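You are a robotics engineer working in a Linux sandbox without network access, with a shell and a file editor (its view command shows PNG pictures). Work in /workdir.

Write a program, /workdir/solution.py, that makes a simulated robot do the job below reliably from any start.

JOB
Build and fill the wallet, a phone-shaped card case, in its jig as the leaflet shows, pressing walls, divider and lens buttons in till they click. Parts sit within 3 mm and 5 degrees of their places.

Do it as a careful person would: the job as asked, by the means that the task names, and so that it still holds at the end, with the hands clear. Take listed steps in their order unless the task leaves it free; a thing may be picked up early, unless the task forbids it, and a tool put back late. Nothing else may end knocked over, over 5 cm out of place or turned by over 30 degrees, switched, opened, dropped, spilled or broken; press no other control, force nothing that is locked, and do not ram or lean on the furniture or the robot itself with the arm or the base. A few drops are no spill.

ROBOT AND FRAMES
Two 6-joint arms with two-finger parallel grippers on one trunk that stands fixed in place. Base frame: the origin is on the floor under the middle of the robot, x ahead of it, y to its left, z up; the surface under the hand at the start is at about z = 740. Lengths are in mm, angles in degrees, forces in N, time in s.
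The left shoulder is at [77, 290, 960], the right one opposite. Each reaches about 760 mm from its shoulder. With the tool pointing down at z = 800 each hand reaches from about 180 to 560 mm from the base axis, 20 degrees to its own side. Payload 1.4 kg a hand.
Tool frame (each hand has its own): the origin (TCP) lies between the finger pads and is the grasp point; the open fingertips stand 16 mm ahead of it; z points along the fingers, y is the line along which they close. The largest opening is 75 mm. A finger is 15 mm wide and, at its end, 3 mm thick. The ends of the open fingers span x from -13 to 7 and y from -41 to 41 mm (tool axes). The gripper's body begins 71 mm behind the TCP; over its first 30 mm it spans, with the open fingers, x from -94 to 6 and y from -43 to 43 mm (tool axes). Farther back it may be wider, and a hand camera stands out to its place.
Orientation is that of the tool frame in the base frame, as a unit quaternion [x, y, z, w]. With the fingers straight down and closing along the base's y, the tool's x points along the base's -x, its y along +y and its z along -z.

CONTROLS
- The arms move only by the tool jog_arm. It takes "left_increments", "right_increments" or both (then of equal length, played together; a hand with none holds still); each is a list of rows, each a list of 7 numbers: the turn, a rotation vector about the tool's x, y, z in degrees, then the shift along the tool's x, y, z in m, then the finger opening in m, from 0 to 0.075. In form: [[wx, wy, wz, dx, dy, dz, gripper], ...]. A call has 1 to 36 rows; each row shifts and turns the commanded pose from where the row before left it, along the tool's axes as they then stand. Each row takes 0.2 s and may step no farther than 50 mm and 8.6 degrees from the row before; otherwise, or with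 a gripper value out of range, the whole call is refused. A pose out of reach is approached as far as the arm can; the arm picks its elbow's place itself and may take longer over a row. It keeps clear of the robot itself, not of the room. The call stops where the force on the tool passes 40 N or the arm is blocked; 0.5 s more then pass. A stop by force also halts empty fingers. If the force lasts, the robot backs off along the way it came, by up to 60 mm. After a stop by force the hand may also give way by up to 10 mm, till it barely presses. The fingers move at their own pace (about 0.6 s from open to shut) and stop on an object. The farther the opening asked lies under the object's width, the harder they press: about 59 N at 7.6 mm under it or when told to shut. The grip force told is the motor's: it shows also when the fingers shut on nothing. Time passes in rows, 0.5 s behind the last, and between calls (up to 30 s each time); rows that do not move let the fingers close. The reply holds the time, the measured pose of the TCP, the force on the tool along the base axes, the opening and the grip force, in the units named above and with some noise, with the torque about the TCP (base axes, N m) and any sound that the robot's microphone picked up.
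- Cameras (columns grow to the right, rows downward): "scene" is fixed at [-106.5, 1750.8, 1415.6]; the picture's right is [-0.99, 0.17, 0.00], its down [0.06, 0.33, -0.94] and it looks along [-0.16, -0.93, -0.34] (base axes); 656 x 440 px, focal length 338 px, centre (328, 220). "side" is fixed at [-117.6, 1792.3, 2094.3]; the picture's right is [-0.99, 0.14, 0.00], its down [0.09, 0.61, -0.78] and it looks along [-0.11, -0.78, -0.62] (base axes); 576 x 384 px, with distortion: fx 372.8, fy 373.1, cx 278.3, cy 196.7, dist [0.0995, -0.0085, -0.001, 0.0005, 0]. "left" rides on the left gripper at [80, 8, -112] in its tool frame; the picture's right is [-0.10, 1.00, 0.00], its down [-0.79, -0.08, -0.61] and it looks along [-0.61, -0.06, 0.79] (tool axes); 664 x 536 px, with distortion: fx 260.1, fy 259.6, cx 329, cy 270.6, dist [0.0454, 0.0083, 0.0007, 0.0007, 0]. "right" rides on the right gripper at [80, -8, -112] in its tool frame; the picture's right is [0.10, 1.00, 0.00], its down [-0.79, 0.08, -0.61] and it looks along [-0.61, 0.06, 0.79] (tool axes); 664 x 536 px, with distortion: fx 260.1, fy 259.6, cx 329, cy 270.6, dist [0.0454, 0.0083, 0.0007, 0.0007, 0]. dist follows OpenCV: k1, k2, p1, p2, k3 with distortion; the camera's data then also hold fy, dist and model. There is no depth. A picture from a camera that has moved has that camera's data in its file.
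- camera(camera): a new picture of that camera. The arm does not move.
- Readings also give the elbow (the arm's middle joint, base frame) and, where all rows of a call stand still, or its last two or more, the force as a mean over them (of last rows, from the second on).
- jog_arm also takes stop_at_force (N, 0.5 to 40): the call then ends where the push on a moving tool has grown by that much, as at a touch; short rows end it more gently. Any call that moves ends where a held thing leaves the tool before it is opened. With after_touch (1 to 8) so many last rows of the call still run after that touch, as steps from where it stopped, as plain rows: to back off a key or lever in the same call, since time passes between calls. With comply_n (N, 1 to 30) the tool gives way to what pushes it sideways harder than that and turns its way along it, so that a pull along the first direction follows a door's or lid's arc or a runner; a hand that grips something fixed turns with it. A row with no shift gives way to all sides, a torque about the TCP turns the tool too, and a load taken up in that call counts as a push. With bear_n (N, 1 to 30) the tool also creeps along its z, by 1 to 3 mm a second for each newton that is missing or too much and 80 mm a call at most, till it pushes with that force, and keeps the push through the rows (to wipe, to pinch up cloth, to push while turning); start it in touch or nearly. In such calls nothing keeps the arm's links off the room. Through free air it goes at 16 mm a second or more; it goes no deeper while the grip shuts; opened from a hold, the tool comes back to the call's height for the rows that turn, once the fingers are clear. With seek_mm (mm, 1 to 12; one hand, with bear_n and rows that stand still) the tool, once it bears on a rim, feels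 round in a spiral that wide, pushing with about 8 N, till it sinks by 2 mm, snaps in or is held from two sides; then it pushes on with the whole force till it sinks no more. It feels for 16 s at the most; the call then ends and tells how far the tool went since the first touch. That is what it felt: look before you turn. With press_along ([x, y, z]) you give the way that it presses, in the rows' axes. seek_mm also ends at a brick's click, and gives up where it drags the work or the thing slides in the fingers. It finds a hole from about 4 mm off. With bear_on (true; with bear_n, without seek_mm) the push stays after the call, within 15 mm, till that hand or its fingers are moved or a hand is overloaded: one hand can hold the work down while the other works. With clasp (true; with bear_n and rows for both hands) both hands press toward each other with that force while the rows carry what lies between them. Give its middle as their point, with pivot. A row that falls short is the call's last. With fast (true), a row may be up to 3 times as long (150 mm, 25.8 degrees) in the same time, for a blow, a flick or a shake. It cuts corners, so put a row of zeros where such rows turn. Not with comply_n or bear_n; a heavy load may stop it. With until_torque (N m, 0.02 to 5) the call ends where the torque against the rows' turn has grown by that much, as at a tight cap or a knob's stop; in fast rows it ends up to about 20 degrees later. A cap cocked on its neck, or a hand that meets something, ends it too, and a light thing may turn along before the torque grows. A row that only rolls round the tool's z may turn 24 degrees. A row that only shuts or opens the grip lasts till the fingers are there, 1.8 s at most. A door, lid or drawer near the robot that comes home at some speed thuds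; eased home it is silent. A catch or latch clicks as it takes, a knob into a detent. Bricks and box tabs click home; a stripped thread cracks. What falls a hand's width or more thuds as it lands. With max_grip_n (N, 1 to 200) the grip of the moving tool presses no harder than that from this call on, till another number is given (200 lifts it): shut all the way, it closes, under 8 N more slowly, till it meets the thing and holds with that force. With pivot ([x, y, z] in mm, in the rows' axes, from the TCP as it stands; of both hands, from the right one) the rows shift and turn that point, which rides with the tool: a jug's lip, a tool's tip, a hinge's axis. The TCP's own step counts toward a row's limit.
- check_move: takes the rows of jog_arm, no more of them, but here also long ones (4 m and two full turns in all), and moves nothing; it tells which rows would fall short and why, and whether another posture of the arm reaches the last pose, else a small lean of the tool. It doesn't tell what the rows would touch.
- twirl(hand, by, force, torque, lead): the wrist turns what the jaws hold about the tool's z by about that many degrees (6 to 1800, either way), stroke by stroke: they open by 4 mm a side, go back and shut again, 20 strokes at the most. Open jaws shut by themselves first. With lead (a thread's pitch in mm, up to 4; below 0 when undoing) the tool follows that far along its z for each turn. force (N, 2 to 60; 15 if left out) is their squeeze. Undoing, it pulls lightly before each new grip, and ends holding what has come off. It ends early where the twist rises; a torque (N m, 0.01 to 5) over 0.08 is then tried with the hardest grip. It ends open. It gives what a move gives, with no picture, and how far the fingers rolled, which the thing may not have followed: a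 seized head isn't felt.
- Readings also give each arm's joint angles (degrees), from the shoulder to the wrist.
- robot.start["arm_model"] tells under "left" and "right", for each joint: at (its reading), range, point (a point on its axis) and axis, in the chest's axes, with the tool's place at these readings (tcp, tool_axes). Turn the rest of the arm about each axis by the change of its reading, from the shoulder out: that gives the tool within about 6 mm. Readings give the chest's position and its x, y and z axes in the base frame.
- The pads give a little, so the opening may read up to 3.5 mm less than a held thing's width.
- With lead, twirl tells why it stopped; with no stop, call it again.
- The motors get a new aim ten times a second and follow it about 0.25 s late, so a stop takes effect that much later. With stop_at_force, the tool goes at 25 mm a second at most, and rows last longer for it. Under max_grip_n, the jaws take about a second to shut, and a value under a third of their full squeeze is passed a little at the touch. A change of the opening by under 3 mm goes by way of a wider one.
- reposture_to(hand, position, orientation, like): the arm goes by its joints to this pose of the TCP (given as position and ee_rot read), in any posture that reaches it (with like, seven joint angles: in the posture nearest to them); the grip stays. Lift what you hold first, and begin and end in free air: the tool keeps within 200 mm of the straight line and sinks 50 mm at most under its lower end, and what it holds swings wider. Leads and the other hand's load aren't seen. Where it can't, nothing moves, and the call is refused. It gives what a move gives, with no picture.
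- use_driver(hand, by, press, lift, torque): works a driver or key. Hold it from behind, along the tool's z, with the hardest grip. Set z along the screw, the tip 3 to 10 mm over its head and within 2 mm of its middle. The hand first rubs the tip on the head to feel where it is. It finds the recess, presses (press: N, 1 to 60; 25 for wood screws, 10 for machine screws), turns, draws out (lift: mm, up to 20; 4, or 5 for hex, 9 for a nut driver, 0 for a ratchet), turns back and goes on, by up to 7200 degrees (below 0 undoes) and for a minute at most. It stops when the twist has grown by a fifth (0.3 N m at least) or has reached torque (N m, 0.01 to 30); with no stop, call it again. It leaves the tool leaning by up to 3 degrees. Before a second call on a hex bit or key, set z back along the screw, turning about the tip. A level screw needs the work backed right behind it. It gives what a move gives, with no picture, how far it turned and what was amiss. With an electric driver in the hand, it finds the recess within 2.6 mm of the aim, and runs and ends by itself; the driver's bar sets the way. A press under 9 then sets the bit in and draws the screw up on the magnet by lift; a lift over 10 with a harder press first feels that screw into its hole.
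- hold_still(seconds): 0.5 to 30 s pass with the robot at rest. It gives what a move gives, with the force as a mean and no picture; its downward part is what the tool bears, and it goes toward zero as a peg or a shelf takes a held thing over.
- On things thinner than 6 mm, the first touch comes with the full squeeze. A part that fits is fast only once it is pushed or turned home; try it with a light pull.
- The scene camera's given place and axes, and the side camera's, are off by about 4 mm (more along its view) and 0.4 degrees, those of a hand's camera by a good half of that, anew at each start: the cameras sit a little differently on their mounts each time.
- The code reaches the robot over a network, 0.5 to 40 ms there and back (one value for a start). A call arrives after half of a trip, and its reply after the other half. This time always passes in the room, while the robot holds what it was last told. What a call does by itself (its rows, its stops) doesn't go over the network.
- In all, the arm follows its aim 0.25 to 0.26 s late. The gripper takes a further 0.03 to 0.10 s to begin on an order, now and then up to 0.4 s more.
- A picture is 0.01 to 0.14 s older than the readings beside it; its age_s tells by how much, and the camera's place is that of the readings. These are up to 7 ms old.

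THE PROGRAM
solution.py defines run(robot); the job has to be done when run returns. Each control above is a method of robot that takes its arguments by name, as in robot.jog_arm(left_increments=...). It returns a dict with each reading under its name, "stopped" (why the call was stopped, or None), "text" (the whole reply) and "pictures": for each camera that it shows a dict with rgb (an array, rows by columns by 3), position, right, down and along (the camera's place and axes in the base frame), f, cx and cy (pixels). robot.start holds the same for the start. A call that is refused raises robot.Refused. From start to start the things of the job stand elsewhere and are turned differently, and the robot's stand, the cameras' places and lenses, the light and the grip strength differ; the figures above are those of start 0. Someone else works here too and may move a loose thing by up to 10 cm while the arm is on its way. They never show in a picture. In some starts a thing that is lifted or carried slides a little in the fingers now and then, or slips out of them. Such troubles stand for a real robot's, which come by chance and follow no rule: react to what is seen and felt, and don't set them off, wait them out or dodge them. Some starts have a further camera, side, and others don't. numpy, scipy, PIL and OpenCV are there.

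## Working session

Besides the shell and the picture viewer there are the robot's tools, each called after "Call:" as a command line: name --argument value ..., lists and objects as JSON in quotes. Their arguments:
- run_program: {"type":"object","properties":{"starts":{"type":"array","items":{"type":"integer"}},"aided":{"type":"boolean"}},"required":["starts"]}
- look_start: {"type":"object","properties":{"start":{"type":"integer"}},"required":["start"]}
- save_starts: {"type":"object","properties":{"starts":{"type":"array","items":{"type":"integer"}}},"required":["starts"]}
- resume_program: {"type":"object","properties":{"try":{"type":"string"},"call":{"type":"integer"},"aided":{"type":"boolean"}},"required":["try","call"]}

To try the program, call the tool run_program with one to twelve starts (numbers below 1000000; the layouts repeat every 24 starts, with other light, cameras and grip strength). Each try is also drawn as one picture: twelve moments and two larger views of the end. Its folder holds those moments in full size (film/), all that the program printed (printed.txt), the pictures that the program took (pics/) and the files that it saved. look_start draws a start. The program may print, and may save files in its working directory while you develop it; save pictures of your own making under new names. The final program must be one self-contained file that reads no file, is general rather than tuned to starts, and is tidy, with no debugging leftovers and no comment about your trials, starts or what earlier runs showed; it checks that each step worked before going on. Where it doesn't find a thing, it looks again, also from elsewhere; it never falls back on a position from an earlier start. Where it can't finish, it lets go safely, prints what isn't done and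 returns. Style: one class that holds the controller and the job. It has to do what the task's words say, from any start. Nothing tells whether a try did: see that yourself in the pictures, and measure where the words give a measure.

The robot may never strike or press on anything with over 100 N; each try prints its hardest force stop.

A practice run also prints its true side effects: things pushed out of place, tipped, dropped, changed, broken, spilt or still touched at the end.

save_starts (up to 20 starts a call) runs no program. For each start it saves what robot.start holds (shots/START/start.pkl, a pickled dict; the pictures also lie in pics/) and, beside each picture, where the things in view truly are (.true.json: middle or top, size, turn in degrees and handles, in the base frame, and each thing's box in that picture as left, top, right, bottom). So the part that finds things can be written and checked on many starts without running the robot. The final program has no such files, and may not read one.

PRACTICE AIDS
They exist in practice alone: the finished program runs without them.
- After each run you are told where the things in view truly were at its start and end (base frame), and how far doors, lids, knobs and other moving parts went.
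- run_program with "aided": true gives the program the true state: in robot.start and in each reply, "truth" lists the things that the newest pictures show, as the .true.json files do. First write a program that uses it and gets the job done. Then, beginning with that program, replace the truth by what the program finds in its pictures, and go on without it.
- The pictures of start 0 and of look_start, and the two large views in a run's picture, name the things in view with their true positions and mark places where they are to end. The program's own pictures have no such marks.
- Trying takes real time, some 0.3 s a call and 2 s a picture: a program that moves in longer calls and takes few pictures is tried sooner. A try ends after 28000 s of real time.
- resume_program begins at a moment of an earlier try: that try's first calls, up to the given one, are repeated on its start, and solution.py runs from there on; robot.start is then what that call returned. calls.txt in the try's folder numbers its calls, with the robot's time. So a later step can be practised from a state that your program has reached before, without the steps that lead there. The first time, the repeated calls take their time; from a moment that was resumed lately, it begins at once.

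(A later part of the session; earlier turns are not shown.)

```bash
cd /workdir; wc -l src/*.py dev/*.py; cat /tmp/cfg.py; cat /tmp/t.py
```

```text
   187 src/a_geom.py
   110 src/b_parts.py
   198 src/c_vision.py
   159 src/c_wsearch.py
   136 src/d_arm.py
   142 src/d_grasp.py
   373 src/e_ctrl.py
   112 src/f_find.py
   166 src/f_plan.py
   483 src/g_job.py
    10 dev/aims.py
    69 dev/ba.py
    47 dev/base.py
     7 dev/cases.py
    17 dev/cov1.py
    17 dev/cov2.py
     9 dev/cov3.py
    21 dev/cov4.py
    20 dev/cov5.py
    15 dev/det.py
    17 dev/det2.py
    13 dev/detshow.py
    19 dev/e1.py
    21 dev/e10.py
    49 dev/e11.py
    18 dev/e12.py
    33 dev/e13.py
    23 dev/e14.py
    19 dev/e15.py
    25 dev/e16.py
    30 dev/e17.py
    27 dev/e18.py
    29 dev/e19.py
    21 dev/e2.py
    21 dev/e20.py
    33 dev/e3.py
    15 dev/e4.py
    16 dev/e5.py
    29 dev/e6.py
    20 dev/e7.py
    40 dev/e8.py
    13 dev/e9.py
    18 dev/ed.py
    35 dev/fitparts.py
    48 dev/fitparts2.py
    10 dev/fits.py
     5 dev/full.py
    32 dev/geo0.py
    15 dev/geo1.py
    17 dev/grab.py
   127 dev/h.py
    13 dev/jt.py
    34 dev/kin.py
    60 dev/lib.py
    13 dev/mont.py
    15 dev/moved.py
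     6 dev/pic.py
    17 dev/planall.py
    19 dev/rocks.py
     5 dev/sheet.py
    11 dev/sights.py
    10 dev/tr.py
    13 dev/trk.py
    14 dev/truthy.py
   190 dev/vis.py
  3556 total
RESUME, FIRST, LAST = None, 0, 14
exec(open('/workdir/dev/lib.py').read())
r='038_start2'
w,a,kw=grabbed(r,'find',466); f=w.find(*a,**kw); print('466',f.score,f.share,lean(f.pose),apply(f.pose,(0,0,1.8)))
w,a,kw=grabbed(r,'find',363); f=w.find(*a,**kw); print('363',f.score,f.share,lean(f.pose),misplaced(a[0],f.pose))
w,a,kw=grabbed(r,'find',390); f=w.find(*a,**kw); print('390',f.score,f.share,lean(f.pose),misplaced(a[0],f.pose))
w0,a0,_=grabbed(r,'refit',455); hold=w0.arms[1].hold
w,a,kw=grabbed(r,'refit',458); arm=w.arms[1]; bad=arm.hold
for h in (hold,bad):
    arm.hold=h; w.carry(); print(w.fit_hold(arm,a[1][::-1],True),offset(arm.hold@arm.grasp.grip,hold@arm.grasp.grip))
w,a,kw=grabbed(r,'lay_aside',459); arm=w.arms[1]
w.set_down=lambda arm,put: print('put',put.cost,lean(put.goal),put.goal[:3,3]); w.lay_aside(arm)
lying=lambda p: []; w.lay_aside(arm)
```

```bash
cd /workdir; cat src/a_geom.py src/b_parts.py src/c_vision.py
```

```text
"""Builds and fills the card case wallet with two soft arms.

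Lengths are in mm and angles in degrees. Poses are 4 x 4 matrices. Unless a name says
otherwise they are in the board's frame: x along the parts board toward its cards, y across
it toward the leaflet, z the height over the floor.

The joint readings are some degrees off, so the hand cameras do the measuring: each picture
is located by the edges of the board, and each part by its own edges in those pictures.
"""
import itertools
from types import SimpleNamespace as Record

import cv2
import numpy as np
from scipy.optimize import linprog
from scipy.spatial.distance import cdist
from scipy.spatial.transform import Rotation


# ---------------------------------------------------------------- poses

def rot(v):
    return cv2.Rodrigues(np.radians(np.asarray(v, float)))[0]


def rotvec(T):
    return np.degrees(cv2.Rodrigues(np.ascontiguousarray(T[:3, :3]))[0].ravel())


def frame(p=(0, 0, 0), R=np.eye(3)):
    T = np.eye(4)
    T[:3, :3], T[:3, 3] = R, p
    return T


def shift(x=0, y=0, z=0):
    return frame((x, y, z))


def turn(x=0, y=0, z=0):
    return frame(R=rot((x, y, z)))


def inv(T):
    return frame(-T[:3, :3].T @ T[:3, 3], T[:3, :3].T)


def apply(T, points):
    return np.asarray(points, float) @ T[:3, :3].T + T[:3, 3]


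def norm(v):
    return np.linalg.norm(v, axis=-1)


def unit(v):
    return v / (norm(v)[..., None] + 1e-12)


def nudge(T, d):
    """T shifted by d[:3] and turned about its own origin by d[3:], both in the outer axes."""
    return frame(T[:3, 3] + d[:3], rot(d[3:]) @ T[:3, :3])


def offset(T, T0):
    """The nudge that takes T0 to T."""
    return np.r_[T[:3, 3] - T0[:3, 3], rotvec(T[:3, :3] @ T0[:3, :3].T)]


def near(T, T0, mm, degrees):
    d = offset(T, T0)
    return norm(d[:3]) <= mm and norm(d[3:]) <= degrees


def lean(T):
    """The angle between a pose's z and the vertical."""
    return np.degrees(np.arccos(np.clip(T[2, 2], -1, 1)))


def heading(T):
    return np.degrees(np.arctan2(T[1, 0] - T[0, 1], T[0, 0] + T[1, 1]))


# ---------------------------------------------------------------- shapes

def arc(x, y, r, start, end, n=5):
    a = np.radians(np.linspace(start, end, n + 1))
    return np.c_[x + r * np.cos(a), y + r * np.sin(a)]


def box(x, y, w, h, r=0, n=5):
    """A rectangle about (x, y); r rounds its corners in n steps."""
    corners = enumerate(((1, -1), (1, 1), (-1, 1), (-1, -1)))
    return np.vstack([arc(x + i * (w / 2 - r), y + j * (h / 2 - r), r, 90 * k - 90, 90 * k, n if r else 0)
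                      for k, (i, j) in corners])


def notched(x, y, w, h, cut, side=1):
    """A rectangle with one corner cut off."""
    w, h = w / 2, h / 2
    return np.array([(w, -h), (w, h - cut), (w - cut, h), (-w, h), (-w, -h)]) * (1, side) + (x, y)


def disc(x, y, r):
    return arc(x, y, r, 0, 360, 20)[:-1]


def make_shape(*layers, pitch=2.0):
    """A rigid thing of layers (outlines, bottom, top, colour), with points along all its edges."""
    shape = Record(layers=[])
    points, along = [], []
    for rings, z0, z1, colour in layers:
        start = np.vstack(rings)
        run = np.vstack([np.roll(r, -1, 0) - r for r in rings])
        before = np.vstack([r - np.roll(r, 1, 0) for r in rings])
        shape.layers.append(Record(start=start, run=run, colour=np.array(colour, float),
                                   lo=np.r_[start.min(0), z0], hi=np.r_[start.max(0), z1]))
        for p, d, b in zip(start, run, before):
            n = norm(d) / pitch
            n = max(1, round(min(n, 20 + n / 3)))
            for z in (z0, z1) if z1 - z0 > 1.2 else (z1,):
                points += [(*(p + d * (i + .5) / n), z) for i in range(n)]
                along += [(*unit(d), 0)] * n
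            if z1 - z0 > 2 and unit(d) @ unit(b) < .8:
                n = max(1, round((z1 - z0) / pitch))
                points += [(*p, z0 + (z1 - z0) * (i + .5) / n) for i in range(n)]
                along += [(0, 0, 1)] * n
    shape.points, shape.along = np.array(points), np.array(along, float)
    shape.lo = np.min([layer.lo for layer in shape.layers], 0)
    shape.hi = np.max([layer.hi for layer in shape.layers], 0)
    return shape


def cast(shape, origin, rays, depth):
    """Shortens depth to where each ray meets the shape; gives those rays' mask, colours and normals."""
    hit, colours, normals = np.zeros(len(rays), bool), np.zeros_like(rays), np.zeros_like(rays)
    per = 1 / np.where(np.abs(rays) < 1e-9, 1e-9, rays)

    def crossing(bounds, k):
        a, b = (bounds.lo - origin - .01) * per[k], (bounds.hi - origin + .01) * per[k]
        enter, leave = np.minimum(a, b).max(1), np.maximum(a, b).min(1)
        return k[(enter <= leave) & (enter < depth[k]) & (leave > 0)]

    some = crossing(shape, np.arange(len(rays)))
    for layer in shape.layers if len(some) else ():
        k = crossing(layer, some)
        if not len(k):
            continue
        d, e, w = rays[k], layer.run, layer.start - origin[:2]
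        across = d[:, :1] * e[:, 1] - d[:, 1:2] * e[:, 0]
        across[np.abs(across) < 1e-12] = 1e-12
        side = (w[:, 0] * e[:, 1] - w[:, 1] * e[:, 0]) / across
        share = (w[:, 0] * d[:, 1:2] - w[:, 1] * d[:, :1]) / across
        on = (share >= 0) & (share < 1)
        cap = (np.where(d[:, 2] < 0, layer.hi[2], layer.lo[2]) - origin[2]) * per[k, 2]
        cap[((on & (side > cap[:, None])).sum(1) % 2 == 0) | (cap <= 0)] = np.inf
        z = origin[2] + side * d[:, 2:]
        side = np.where(on & (z >= layer.lo[2]) & (z <= layer.hi[2]) & (side > 0), side, np.inf)
        facing = np.c_[unit(e[side.argmin(1)])[:, ::-1] * (1, -1), np.zeros(len(k))]
        facing[cap <= side.min(1)] = (0, 0, 1)
        facing *= -np.sign((facing * d).sum(1))[:, None]
        first = np.minimum(cap, side.min(1))
        nearer = first < depth[k]
        k = k[nearer]
        depth[k], colours[k], normals[k], hit[k] = first[nearer], layer.colour, facing[nearer], True
    return hit, colours, normals


def clearance(shape, points, limit=15.):
    """How far each point lies outside the shape (below 0: inside), up to limit."""
    out = np.full(len(points), limit)
    some = np.flatnonzero(((points > shape.lo - limit) & (points < shape.hi + limit)).all(1))
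    for layer in shape.layers if len(some) else ():
        k = some[((points[some] > layer.lo - limit) & (points[some] < layer.hi + limit)).all(1)]
        if not len(k):
            continue
        w, e = points[k, None, :2] - layer.start, layer.run
        share = np.clip((w * e).sum(2) / (e * e).sum(1), 0, 1)
        flat = norm(w - share[..., None] * e).min(1)
        spans = (w[..., 1] < 0) != (w[..., 1] < e[:, 1])
        left = (e[:, 0] * w[..., 1] > e[:, 1] * w[..., 0]) == (e[:, 1] > 0)
        flat[(spans & left).sum(1) % 2 == 1] *= -1
        high = np.maximum(layer.lo[2] - points[k, 2], points[k, 2] - layer.hi[2])
        apart = np.where((flat > 0) & (high > 0), np.hypot(flat, high), np.maximum(flat, high))
        out[k] = np.minimum(out[k], apart)
    return out



# ---------------------------------------------------------------- the kit

TABLE, GREY, DARK, WHITE = (48, 47, 53), (80, 80, 88), (57, 58, 62), (200, 202, 205)
TABLE_Z, BOARD_Z, BACK_Z, STAND_Z = 740., 749., 753.4, 756.
TABLE_EDGE = -222.
WALL, WALL_HEIGHT, DIVIDER_HEIGHT, TAB, TAB_HEIGHT, POCKET, LIP = 4.4, 7.8, 6, 2.4, 2.4, 1.3, 1.6
OUTLINE = box(0, 0, 162.2, 76.2, 11)


def board_shape():
    corner = np.array([(89.6, 46.6), (59, 46.6), (59, 38.3), (81.3, 38.3), (81.3, 16), (89.6, 16)])
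    racks = [[box(-205.2, y, 115.2, 10.5), box(-237.2, y, 20.5, 3.1), box(-173.2, y, 20.5, 3.1)] for y in (92, 52)]
    racks += [[box(-205.2, 12, 69.1, 10.5), box(-205.2, 12, 22.5, 3.1)],
              [box(-245.3, -68, 30.6, 79)], [box(-175.2, -68, 30.6, 79)]]
    return make_shape(([box(0, 0, 619.4, 248.4)], TABLE_Z, BOARD_Z, GREY),
                      *[([corner * sides], BOARD_Z, 752.5, DARK) for sides in itertools.product((-1, 1), repeat=2)],
                      *[(rings, BOARD_Z, 754, DARK) for rings in racks],
                      *[([box(150.1, y, 18.1, 18.1), box(150.1, y, 12, 12)], BOARD_Z, 754, (125, 125, 130))
                        for y in (-30, -85)])


def back_shape():
    slots = [box(x, y, 20.5, 3.1) for x in (-32, 32) for y in (-34.3, 34.3)]
    slots += [box(-77.3, 0, 3.1, 32.4), box(77.3, 15, 3.1, 12.4), box(77.3, -15, 3.1, 12.4), box(31, 0, 3.1, 22.5)]
    return make_shape(([OUTLINE, *slots, notched(54, 0, 36.7, 58.7, 7.2)], 750.8, BACK_Z, WHITE),
                      ([box(54, 0, 40, 62)], 750.7, 750.8, (166, 167, 175)),
                      ([OUTLINE], BOARD_Z, 750.7, (128, 129, 137)))


def insert_shape():
    outline = notched(0, 0, 36.1, 58.1, 7.2)
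    pin = np.array([(-14.7, -25.3), (.7, -25.3), (.7, -21.25), (14.5, -21.25), (14.5, -17.95), (.7, -17.95),
                    (.7, -13.9), (-14.7, -13.9)])
    return make_shape(([outline, box(-1.5, 17, 26.4, 16.4), box(-1.5, -2.05, 26.4, 16.4), pin], 4.7, 6, (206, 202, 184)),
                      ([box(0, -1, 32, 53)], 4.6, 4.7, (90, 86, 78)), ([outline], 0, 4.6, (206, 202, 184)))


def sim_shape(colour):
    return make_shape(([notched(0, 0, 25, 15, 3, -1)], 0, .8, colour), ([box(-4.1, 0, 10, 9.2, 1, 1)], .8, .85, (170, 135, 55)))


def pin_shape():
    return make_shape(([box(0, 0, 14, 10, 2.5, 3)], 0, 2.4, (195, 122, 75)), ([box(13, 0, 12, 1.2)], .6, 1.7, (180, 180, 185)))


def card_shape(colour):
    stripes = [box(x, 0, 5.3, 53.6) @ np.array([(1, 0), (.353, 1)]) for x in (-24, 24)]
    return make_shape(([box(0, 0, 85.6, 54, 3, 3)], 0, .8, colour), (stripes, .8, .85, WHITE))


def cover_shape():
    holes = [disc(56, y, 5.8) for y in (-12, 12)]
    return make_shape(([OUTLINE], 3.95, 4, (72, 92, 142)), ([box(56, 0, 26, 54, 7, 1), *holes], 4, 10, (188, 191, 199)),
                      (holes, 4, 4.05, (56, 64, 94)), ([OUTLINE], LIP, 3.95, (165, 165, 178)), ([box(0, 0, 148, 62)], 0, LIP, DARK))


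def strip_shape(length, height, tabs):
    return make_shape(([box(0, 0, length, WALL)], 0, height, WHITE),
                      ([box(x, 0, size, TAB) for x, size in tabs], -TAB_HEIGHT, 0, WHITE))


def end_wall_shape(colour, tabs, shelf=0):
    """Along x like a strip, with its arms toward +y."""
    w, r, t = 36.55, 9.2, WALL
    ring = np.vstack([(w, 22.3), (w - t, 22.3), arc(w - r, r - t / 2, r - t, 0, -90, 3),
                      arc(r - w, r - t / 2, r - t, -90, -180, 3), (t - w, 22.3), (-w, 22.3),
                      arc(r - w, r - t / 2, r, 180, 270, 3), arc(w - r, r - t / 2, r, 270, 360, 3)])
    layers = [([ring], 0, WALL_HEIGHT, colour), ([box(x, 0, size, TAB) for x, size in tabs], -TAB_HEIGHT, 0, colour)]
    if shelf:
        layers.append(([box(0, (shelf + t / 2) / 2, 2 * (w - t), shelf - t / 2)], 0, 5.7, colour))
    return make_shape(*layers)


def lens_shape():
    return make_shape(([disc(0, 0, 5.7)], 7, 7.05, (42, 58, 105)), ([disc(0, 0, 8.45)], 0, 7, (60, 59, 63)),
                      ([disc(0, 0, 5.3)], -4, 0, WHITE))


def leaflet_shape():
    return make_shape(([box(0, 150, 480, 320)], -20, 8, WHITE), pitch=20)


def make_parts(back):
    """The parts in the leaflet's order, each with its seat, its stand on the board, and the part that the seat is on."""
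    def part(name, kind, shape, seat, stand=None, host=back):
        pose = None if stand is None else shift(*stand[:2], STAND_Z) @ turn(z=stand[2])
        return Record(name=name, kind=kind, shape=shape, seat=seat, host=host, pose=pose, on_stand=bool(stand),
                      landmark=bool(stand), examined=False, merit=0, last_place=None, not_at=[], done=False)

    long_wall, lens = strip_shape(109, WALL_HEIGHT, ((-32, 19.8), (32, 19.8))), lens_shape()
    insert = part('insert', 'insert', insert_shape(), shift(53.8, 0, 750.8), (0, 84, 90))
    cover = part('cover', 'cover', cover_shape(), shift(0, 0, BACK_Z + WALL_HEIGHT - LIP), (203, 80, 0))
    return [insert,
            part('red sim', 'sim', sim_shape((170, 82, 70)), insert.seat @ shift(-1.5, 17, 4.7), (-55, -88, 0), insert),
            part('green sim', 'sim', sim_shape((78, 135, 92)), insert.seat @ shift(-1.5, -2.05, 4.7), (0, -88, 0), insert),
            part('eject pin', 'pin', pin_shape(), insert.seat @ shift(-7, -19.6, 4.7), (51.4, -88, 0), insert),
            part('divider', 'strip', strip_shape(63, DIVIDER_HEIGHT, ((0, 21.8),)), shift(31, 0, BACK_Z) @ turn(z=90)),
            part('far long wall', 'strip', long_wall, shift(0, 34.3, BACK_Z)),
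            part('near long wall', 'strip', long_wall, shift(0, -34.3, BACK_Z)),
            part('grey end wall', 'end', end_wall_shape((128, 129, 137), ((0, 31.7),), 14.3),
                 shift(-77.3, 0, BACK_Z) @ turn(z=-90)),
            part('white end wall', 'end', end_wall_shape(WHITE, ((-15, 11.7), (15, 11.7))),
                 shift(77.3, 0, BACK_Z) @ turn(z=90)),
            part('yellow card', 'card', card_shape((208, 180, 80)), shift(-17, 0, BACK_Z), (250, -92, 0)),
            part('purple card', 'card', card_shape((112, 78, 148)), shift(-17, 0, BACK_Z + .8), (250, -12, 0)),
            cover,
            part('far lens', 'lens', lens, cover.seat @ shift(56, 12, 10), host=cover),
            part('near lens', 'lens', lens, cover.seat @ shift(56, -12, 10), host=cover)]

# ---------------------------------------------------------------- pictures

REACHES = (5, 3.5, 2.5, 1.8, 1.3, 1.2)    # how many pixels an edge is sought from its place, round by round


def make_view(picture):
    """A picture with its lens; read is where the joints put the camera, pose where it truly is."""
    rgb = picture['rgb']
    axes = np.array([picture['right'], picture['down'], picture['along']]).T
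    read = frame(picture['position'], Rotation.from_matrix(axes).as_matrix())
    lens = np.array([[picture['f'], 0, picture['cx']], [0, picture.get('fy', picture['f']), picture['cy']], [0, 0, 1]])
    return Record(rgb=rgb, image=cv2.GaussianBlur(rgb.astype(np.float32), (0, 0), .6), lens=lens,
                  dist=np.array(picture.get('dist', np.zeros(5)), float), size=np.array(rgb.shape[1::-1]),
                  hidden=np.zeros(rgb.shape[:2], np.uint8), read=read, pose=read, trust=0.)


def trusted(views):
    return [view for view in views if view and view.trust > .4]


def project(view, points, pose=None):
    q = apply(inv(view.pose if pose is None else pose), points)
    z = np.maximum(q[..., 2], 1e-3)
    x, y = np.clip(q[..., 0] / z, -2, 2), np.clip(q[..., 1] / z, -2, 2)
    k1, k2, p1, p2, k3 = view.dist
    r = x * x + y * y
    gain = np.maximum(1 + r * (k1 + r * (k2 + r * k3)), .7)
    x, y = x * gain + 2 * p1 * x * y + p2 * (r + 2 * x * x), y * gain + p1 * (r + 2 * y * y) + 2 * p2 * x * y
    return np.stack([x * view.lens[0, 0] + view.lens[0, 2], y * view.lens[1, 1] + view.lens[1, 2]], -1)


def rays_at(view, pixels):
    q = cv2.undistortPoints(np.asarray(pixels, float).reshape(-1, 1, 2), view.lens, view.dist).reshape(-1, 2)
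    return unit(np.c_[q, np.ones(len(q))] @ view.pose[:3, :3].T)


def on_plane(view, pixels, z):
    rays, origin = rays_at(view, pixels), view.pose[:3, 3]
    return origin + rays * ((z - origin[2]) / np.minimum(rays[:, 2], -1e-3))[:, None]


def sample(image, pixels):
    """The image at a two-dimensional array of pixels."""
    return cv2.remap(image, pixels.astype(np.float32), None, cv2.INTER_CUBIC, borderMode=cv2.BORDER_REPLICATE)


def hide_hand(view, camera, gap, own):
    """Marks what a hand covers; camera is the view's pose in that hand's frame."""
    hulls = [(np.array(hull) + (0, gap / 2, 0)) * (1, side, 1) for side, hull in itertools.product((-1, 1), FINGER)]
    if own:
        view.hidden[int(project(view, np.array((6., 0, -56)), camera)[1]):] = 1
    else:
        hulls += [BODY_POINTS[:48], BODY_POINTS[48:]]
    for hull in hulls:
        hull = hull[apply(inv(camera), hull)[:, 2] > 15]
        if len(hull) > 2:
            outline = cv2.convexHull(project(view, hull, camera).round().astype(np.int32))
            cv2.fillConvexPoly(view.hidden, outline, 1)
            cv2.polylines(view.hidden, [outline], True, 1, 4 if own else 7)


def shows(view, pixels):
    q = np.clip(pixels.round().astype(int), 0, view.size - 1)
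    return ((pixels > 4) & (pixels < view.size - 5)).all(-1) & (view.hidden[q[..., 1], q[..., 0]] == 0)


def trace(origin, rays, things):
    """For each ray: how far it gets, the colour that it should show, and the index of the thing that it meets."""
    depth, colour, who = np.full(len(rays), 1e6), np.tile(np.array(TABLE, float), (len(rays), 1)), np.full(len(rays), -1)
    for i, thing in enumerate(things):
        hit, colours, normals = cast(thing.shape, apply(inv(thing.pose), origin), rays @ thing.pose[:3, :3], depth)
        light = .55 + .45 * np.clip(normals[hit] @ thing.pose[2, :3], -.3, 1)
        colour[hit], who[hit] = colours[hit] * light[:, None], i
    return depth, colour, who


def edge_normals(view, points, along, pixels):
    return unit(project(view, points + .2 * along) - pixels)[:, ::-1] * (1, -1)


def visible_edges(view, thing, others):
    """The thing's edge points that the view should show (own frame), and the colour step across each."""
    points = apply(thing.pose, thing.shape.points)
    pixels = project(view, points)
    k = np.flatnonzero(shows(view, pixels))
    step = np.zeros((0, 3))
    if len(k):
        across = .35 * edge_normals(view, points[k], thing.shape.along[k] @ thing.pose[:3, :3].T, pixels[k])
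        rays = rays_at(view, np.vstack([pixels[k] + across, pixels[k] - across]))
        depth, colour, who = trace(view.pose[:3, 3], rays, [thing] + [t for t in others if t is not thing])
        far, step = norm(points[k] - view.pose[:3, 3]), colour[:len(k)] - colour[len(k):]
        good = (depth.reshape(2, -1).min(0) > far * .995 - 1.2) & (who.reshape(2, -1) == 0).any(0)
        good &= norm(step) > 12
        k, step = k[good], step[good]
    return Record(points=thing.shape.points[k], along=thing.shape.along[k], step=step)


def match_edges(view, points, along, step, reach):
    """Looks across each edge point for its colour step. Gives the miss in pixels, the step's strength,
    and the pixels that the point moves across its edge for each mm along x, y and z."""
    pixels = project(view, points)
    across = edge_normals(view, points, along, pixels)
    at = np.arange(-np.ceil(reach) - 1.5, np.ceil(reach) + 1.6, .5)
    line, aside = pixels[:, None] + at[:, None] * across[:, None], .8 * (across[:, ::-1] * (1, -1))[:, None]
    profile = sum(sample(view.image, line + i * aside) for i in (-1, 0, 1)) / 3
    profile = np.einsum('nkc,nc->nk', profile, unit(step))
    slope = profile[:, 2:] - profile[:, :-2]
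    before, here, after, at = slope[:, :-2], slope[:, 1:-1], slope[:, 2:], at[2:-2]
    merit = np.minimum(here, .25 * norm(step)[:, None] + .2 * here) * np.exp(-.5 * (at / reach) ** 2)
    merit *= (here >= before) & (here >= after) & (here > 0)
    best = np.arange(len(points)), merit.argmax(1)
    found = merit[best] > 0
    miss = at[best[1]] + .25 * (before - after)[best] / np.minimum((before - 2 * here + after)[best], -1e-6)
    moves = np.stack([((project(view, points + .05 * e) - pixels) * across).sum(1) / .05 for e in np.eye(3)], 1)
    return miss * found, here[best] * found, moves


def stiffness(pose, mm, degrees):
    """The weight of a belief that a pose holds to so many mm and degrees, along and about its own axes."""
    axes = np.kron(np.eye(2), pose[:3, :3])
    return axes @ np.diag(np.r_[np.broadcast_to(mm, 3), np.broadcast_to(degrees, 3)] ** -2.) @ axes.T


def solve_edges(levers, miss, strength, moves, reach, belief, wish):
    """The nudge that best closes the misses, drawn toward wish by belief; and how well each point then fits."""
    J = np.c_[moves, np.radians(np.cross(levers, moves))]
    d, clear = np.zeros(6), np.clip(strength / 12, 0, 1) ** 2
    for r in (1.8 * reach, 1.2 * reach, .85 * reach):
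        w = clear * np.clip(1 - ((miss - J @ d) / r) ** 2, 0, 1) ** 2
        weight = J.T @ (J * w[:, None]) + belief
        d = np.linalg.solve(weight, J.T @ (w * miss) + belief @ wish)
    return d, np.clip(strength / 8, 0, 1) * np.exp(-.5 * ((miss - J @ d) / .6) ** 2), weight


def locate_camera(view, pose, guess, marks, things, reaches, belief):
    """Moves the camera from pose till the marks' edges fit. The result's trust tells how many of them do."""
    view = Record(**{**vars(view), 'pose': pose, 'trust': 0., 'weight': belief})
    for i, reach in enumerate(reaches):
        if i in (0, len(reaches) - 2):
            seen = [(t.pose, visible_edges(view, t, things)) for t in marks]
            points = np.vstack([apply(T, e.points) for T, e in seen])
            along = np.vstack([e.along @ T[:3, :3].T for T, e in seen])
            step = np.vstack([e.step for _, e in seen])
        if len(points) < 30:
            return view
        miss, strength, moves = match_edges(view, points, along, step, reach)
        d, fits, view.weight = solve_edges(points - view.pose[:3, 3], miss, strength, -moves, reach,
                                           belief, offset(guess, view.pose))
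        view.pose = nudge(view.pose, d)
    view.trust = np.average(fits, weights=np.minimum(norm(step), 100))
    return view


def fit_shape(shape, pose, views, others, reaches, belief, load=()):
    """Moves a shape from pose, with the things that it bears, till the edges fit the views. The result's share tells
    how many of them do."""
    thing, borne = Record(shape=shape, pose=pose, share=0., count=0), []
    for view, part in itertools.product(views, load):
        edges, T = visible_edges(view, part, [thing, *others]), inv(pose) @ part.pose
        borne.append((view, Record(points=apply(T, edges.points), along=edges.along @ T[:3, :3].T, step=edges.step)))
    for i, reach in enumerate(reaches):
        if i % 3 == 0 or i == len(reaches) - 1:
            seen = [(v, visible_edges(v, thing, others)) for v in views] + borne
            seen = [(v, e) for v, e in seen if len(e.points)]
        if not seen:
            thing.share = 0.
            return thing
        R = thing.pose[:3, :3]
        found = [match_edges(v, apply(thing.pose, e.points), e.along @ R.T, e.step, reach) for v, e in seen]
        levers = np.vstack([e.points for _, e in seen]) @ R.T
        d, fits, _ = solve_edges(levers, *map(np.concatenate, zip(*found)), reach, belief, offset(pose, thing.pose))
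        thing.pose = nudge(thing.pose, d)
    thing.share = np.average(fits, weights=np.minimum(norm(np.vstack([e.step for _, e in seen])), 100))
    thing.count = fits.sum()
    return thing


def search_camera(view, start, guess, spread, marks, things):
    """Locates the camera about a guess with this spread, beginning at start and, where the spread is wide, round it."""
    values, axes = np.linalg.eigh(spread)
    steps, view = (axes * np.sqrt(values)).T, Record(**{**vars(view), 'pose': guess})
    probes = on_plane(view, view.size * [(.25, .15), (.75, .15), (.25, .45), (.75, .45)], BOARD_Z)
    probes = guess[:3, 3] + unit(probes - guess[:3, 3]) * np.minimum(norm(probes - guess[:3, 3]), 500)[:, None]
    swing = np.array([(project(view, probes, nudge(guess, d)) - project(view, probes)).ravel() for d in steps]) / 2
    mix, pixels, _ = np.linalg.svd(swing, full_matrices=False)
    first = np.clip(2.5 * norm(pixels), 2.5, 18)
    reaches = (*np.geomspace(first, 1.2, int(2 + 2.4 * np.log(first))), 1.2)
    beginnings = [np.zeros(6)]
    for size, step in zip(pixels[:3], mix.T @ steps):
        beginnings += [i * step for i in (-1.2, 1.2) if size > 4]
    best = None
    for d in beginnings:
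        found = locate_camera(view, nudge(start, d), guess, marks, things, reaches, np.linalg.inv(spread))
        best = found if best is None or found.trust > best.trust else best
        if best.trust > .65:
            break
    return best
```

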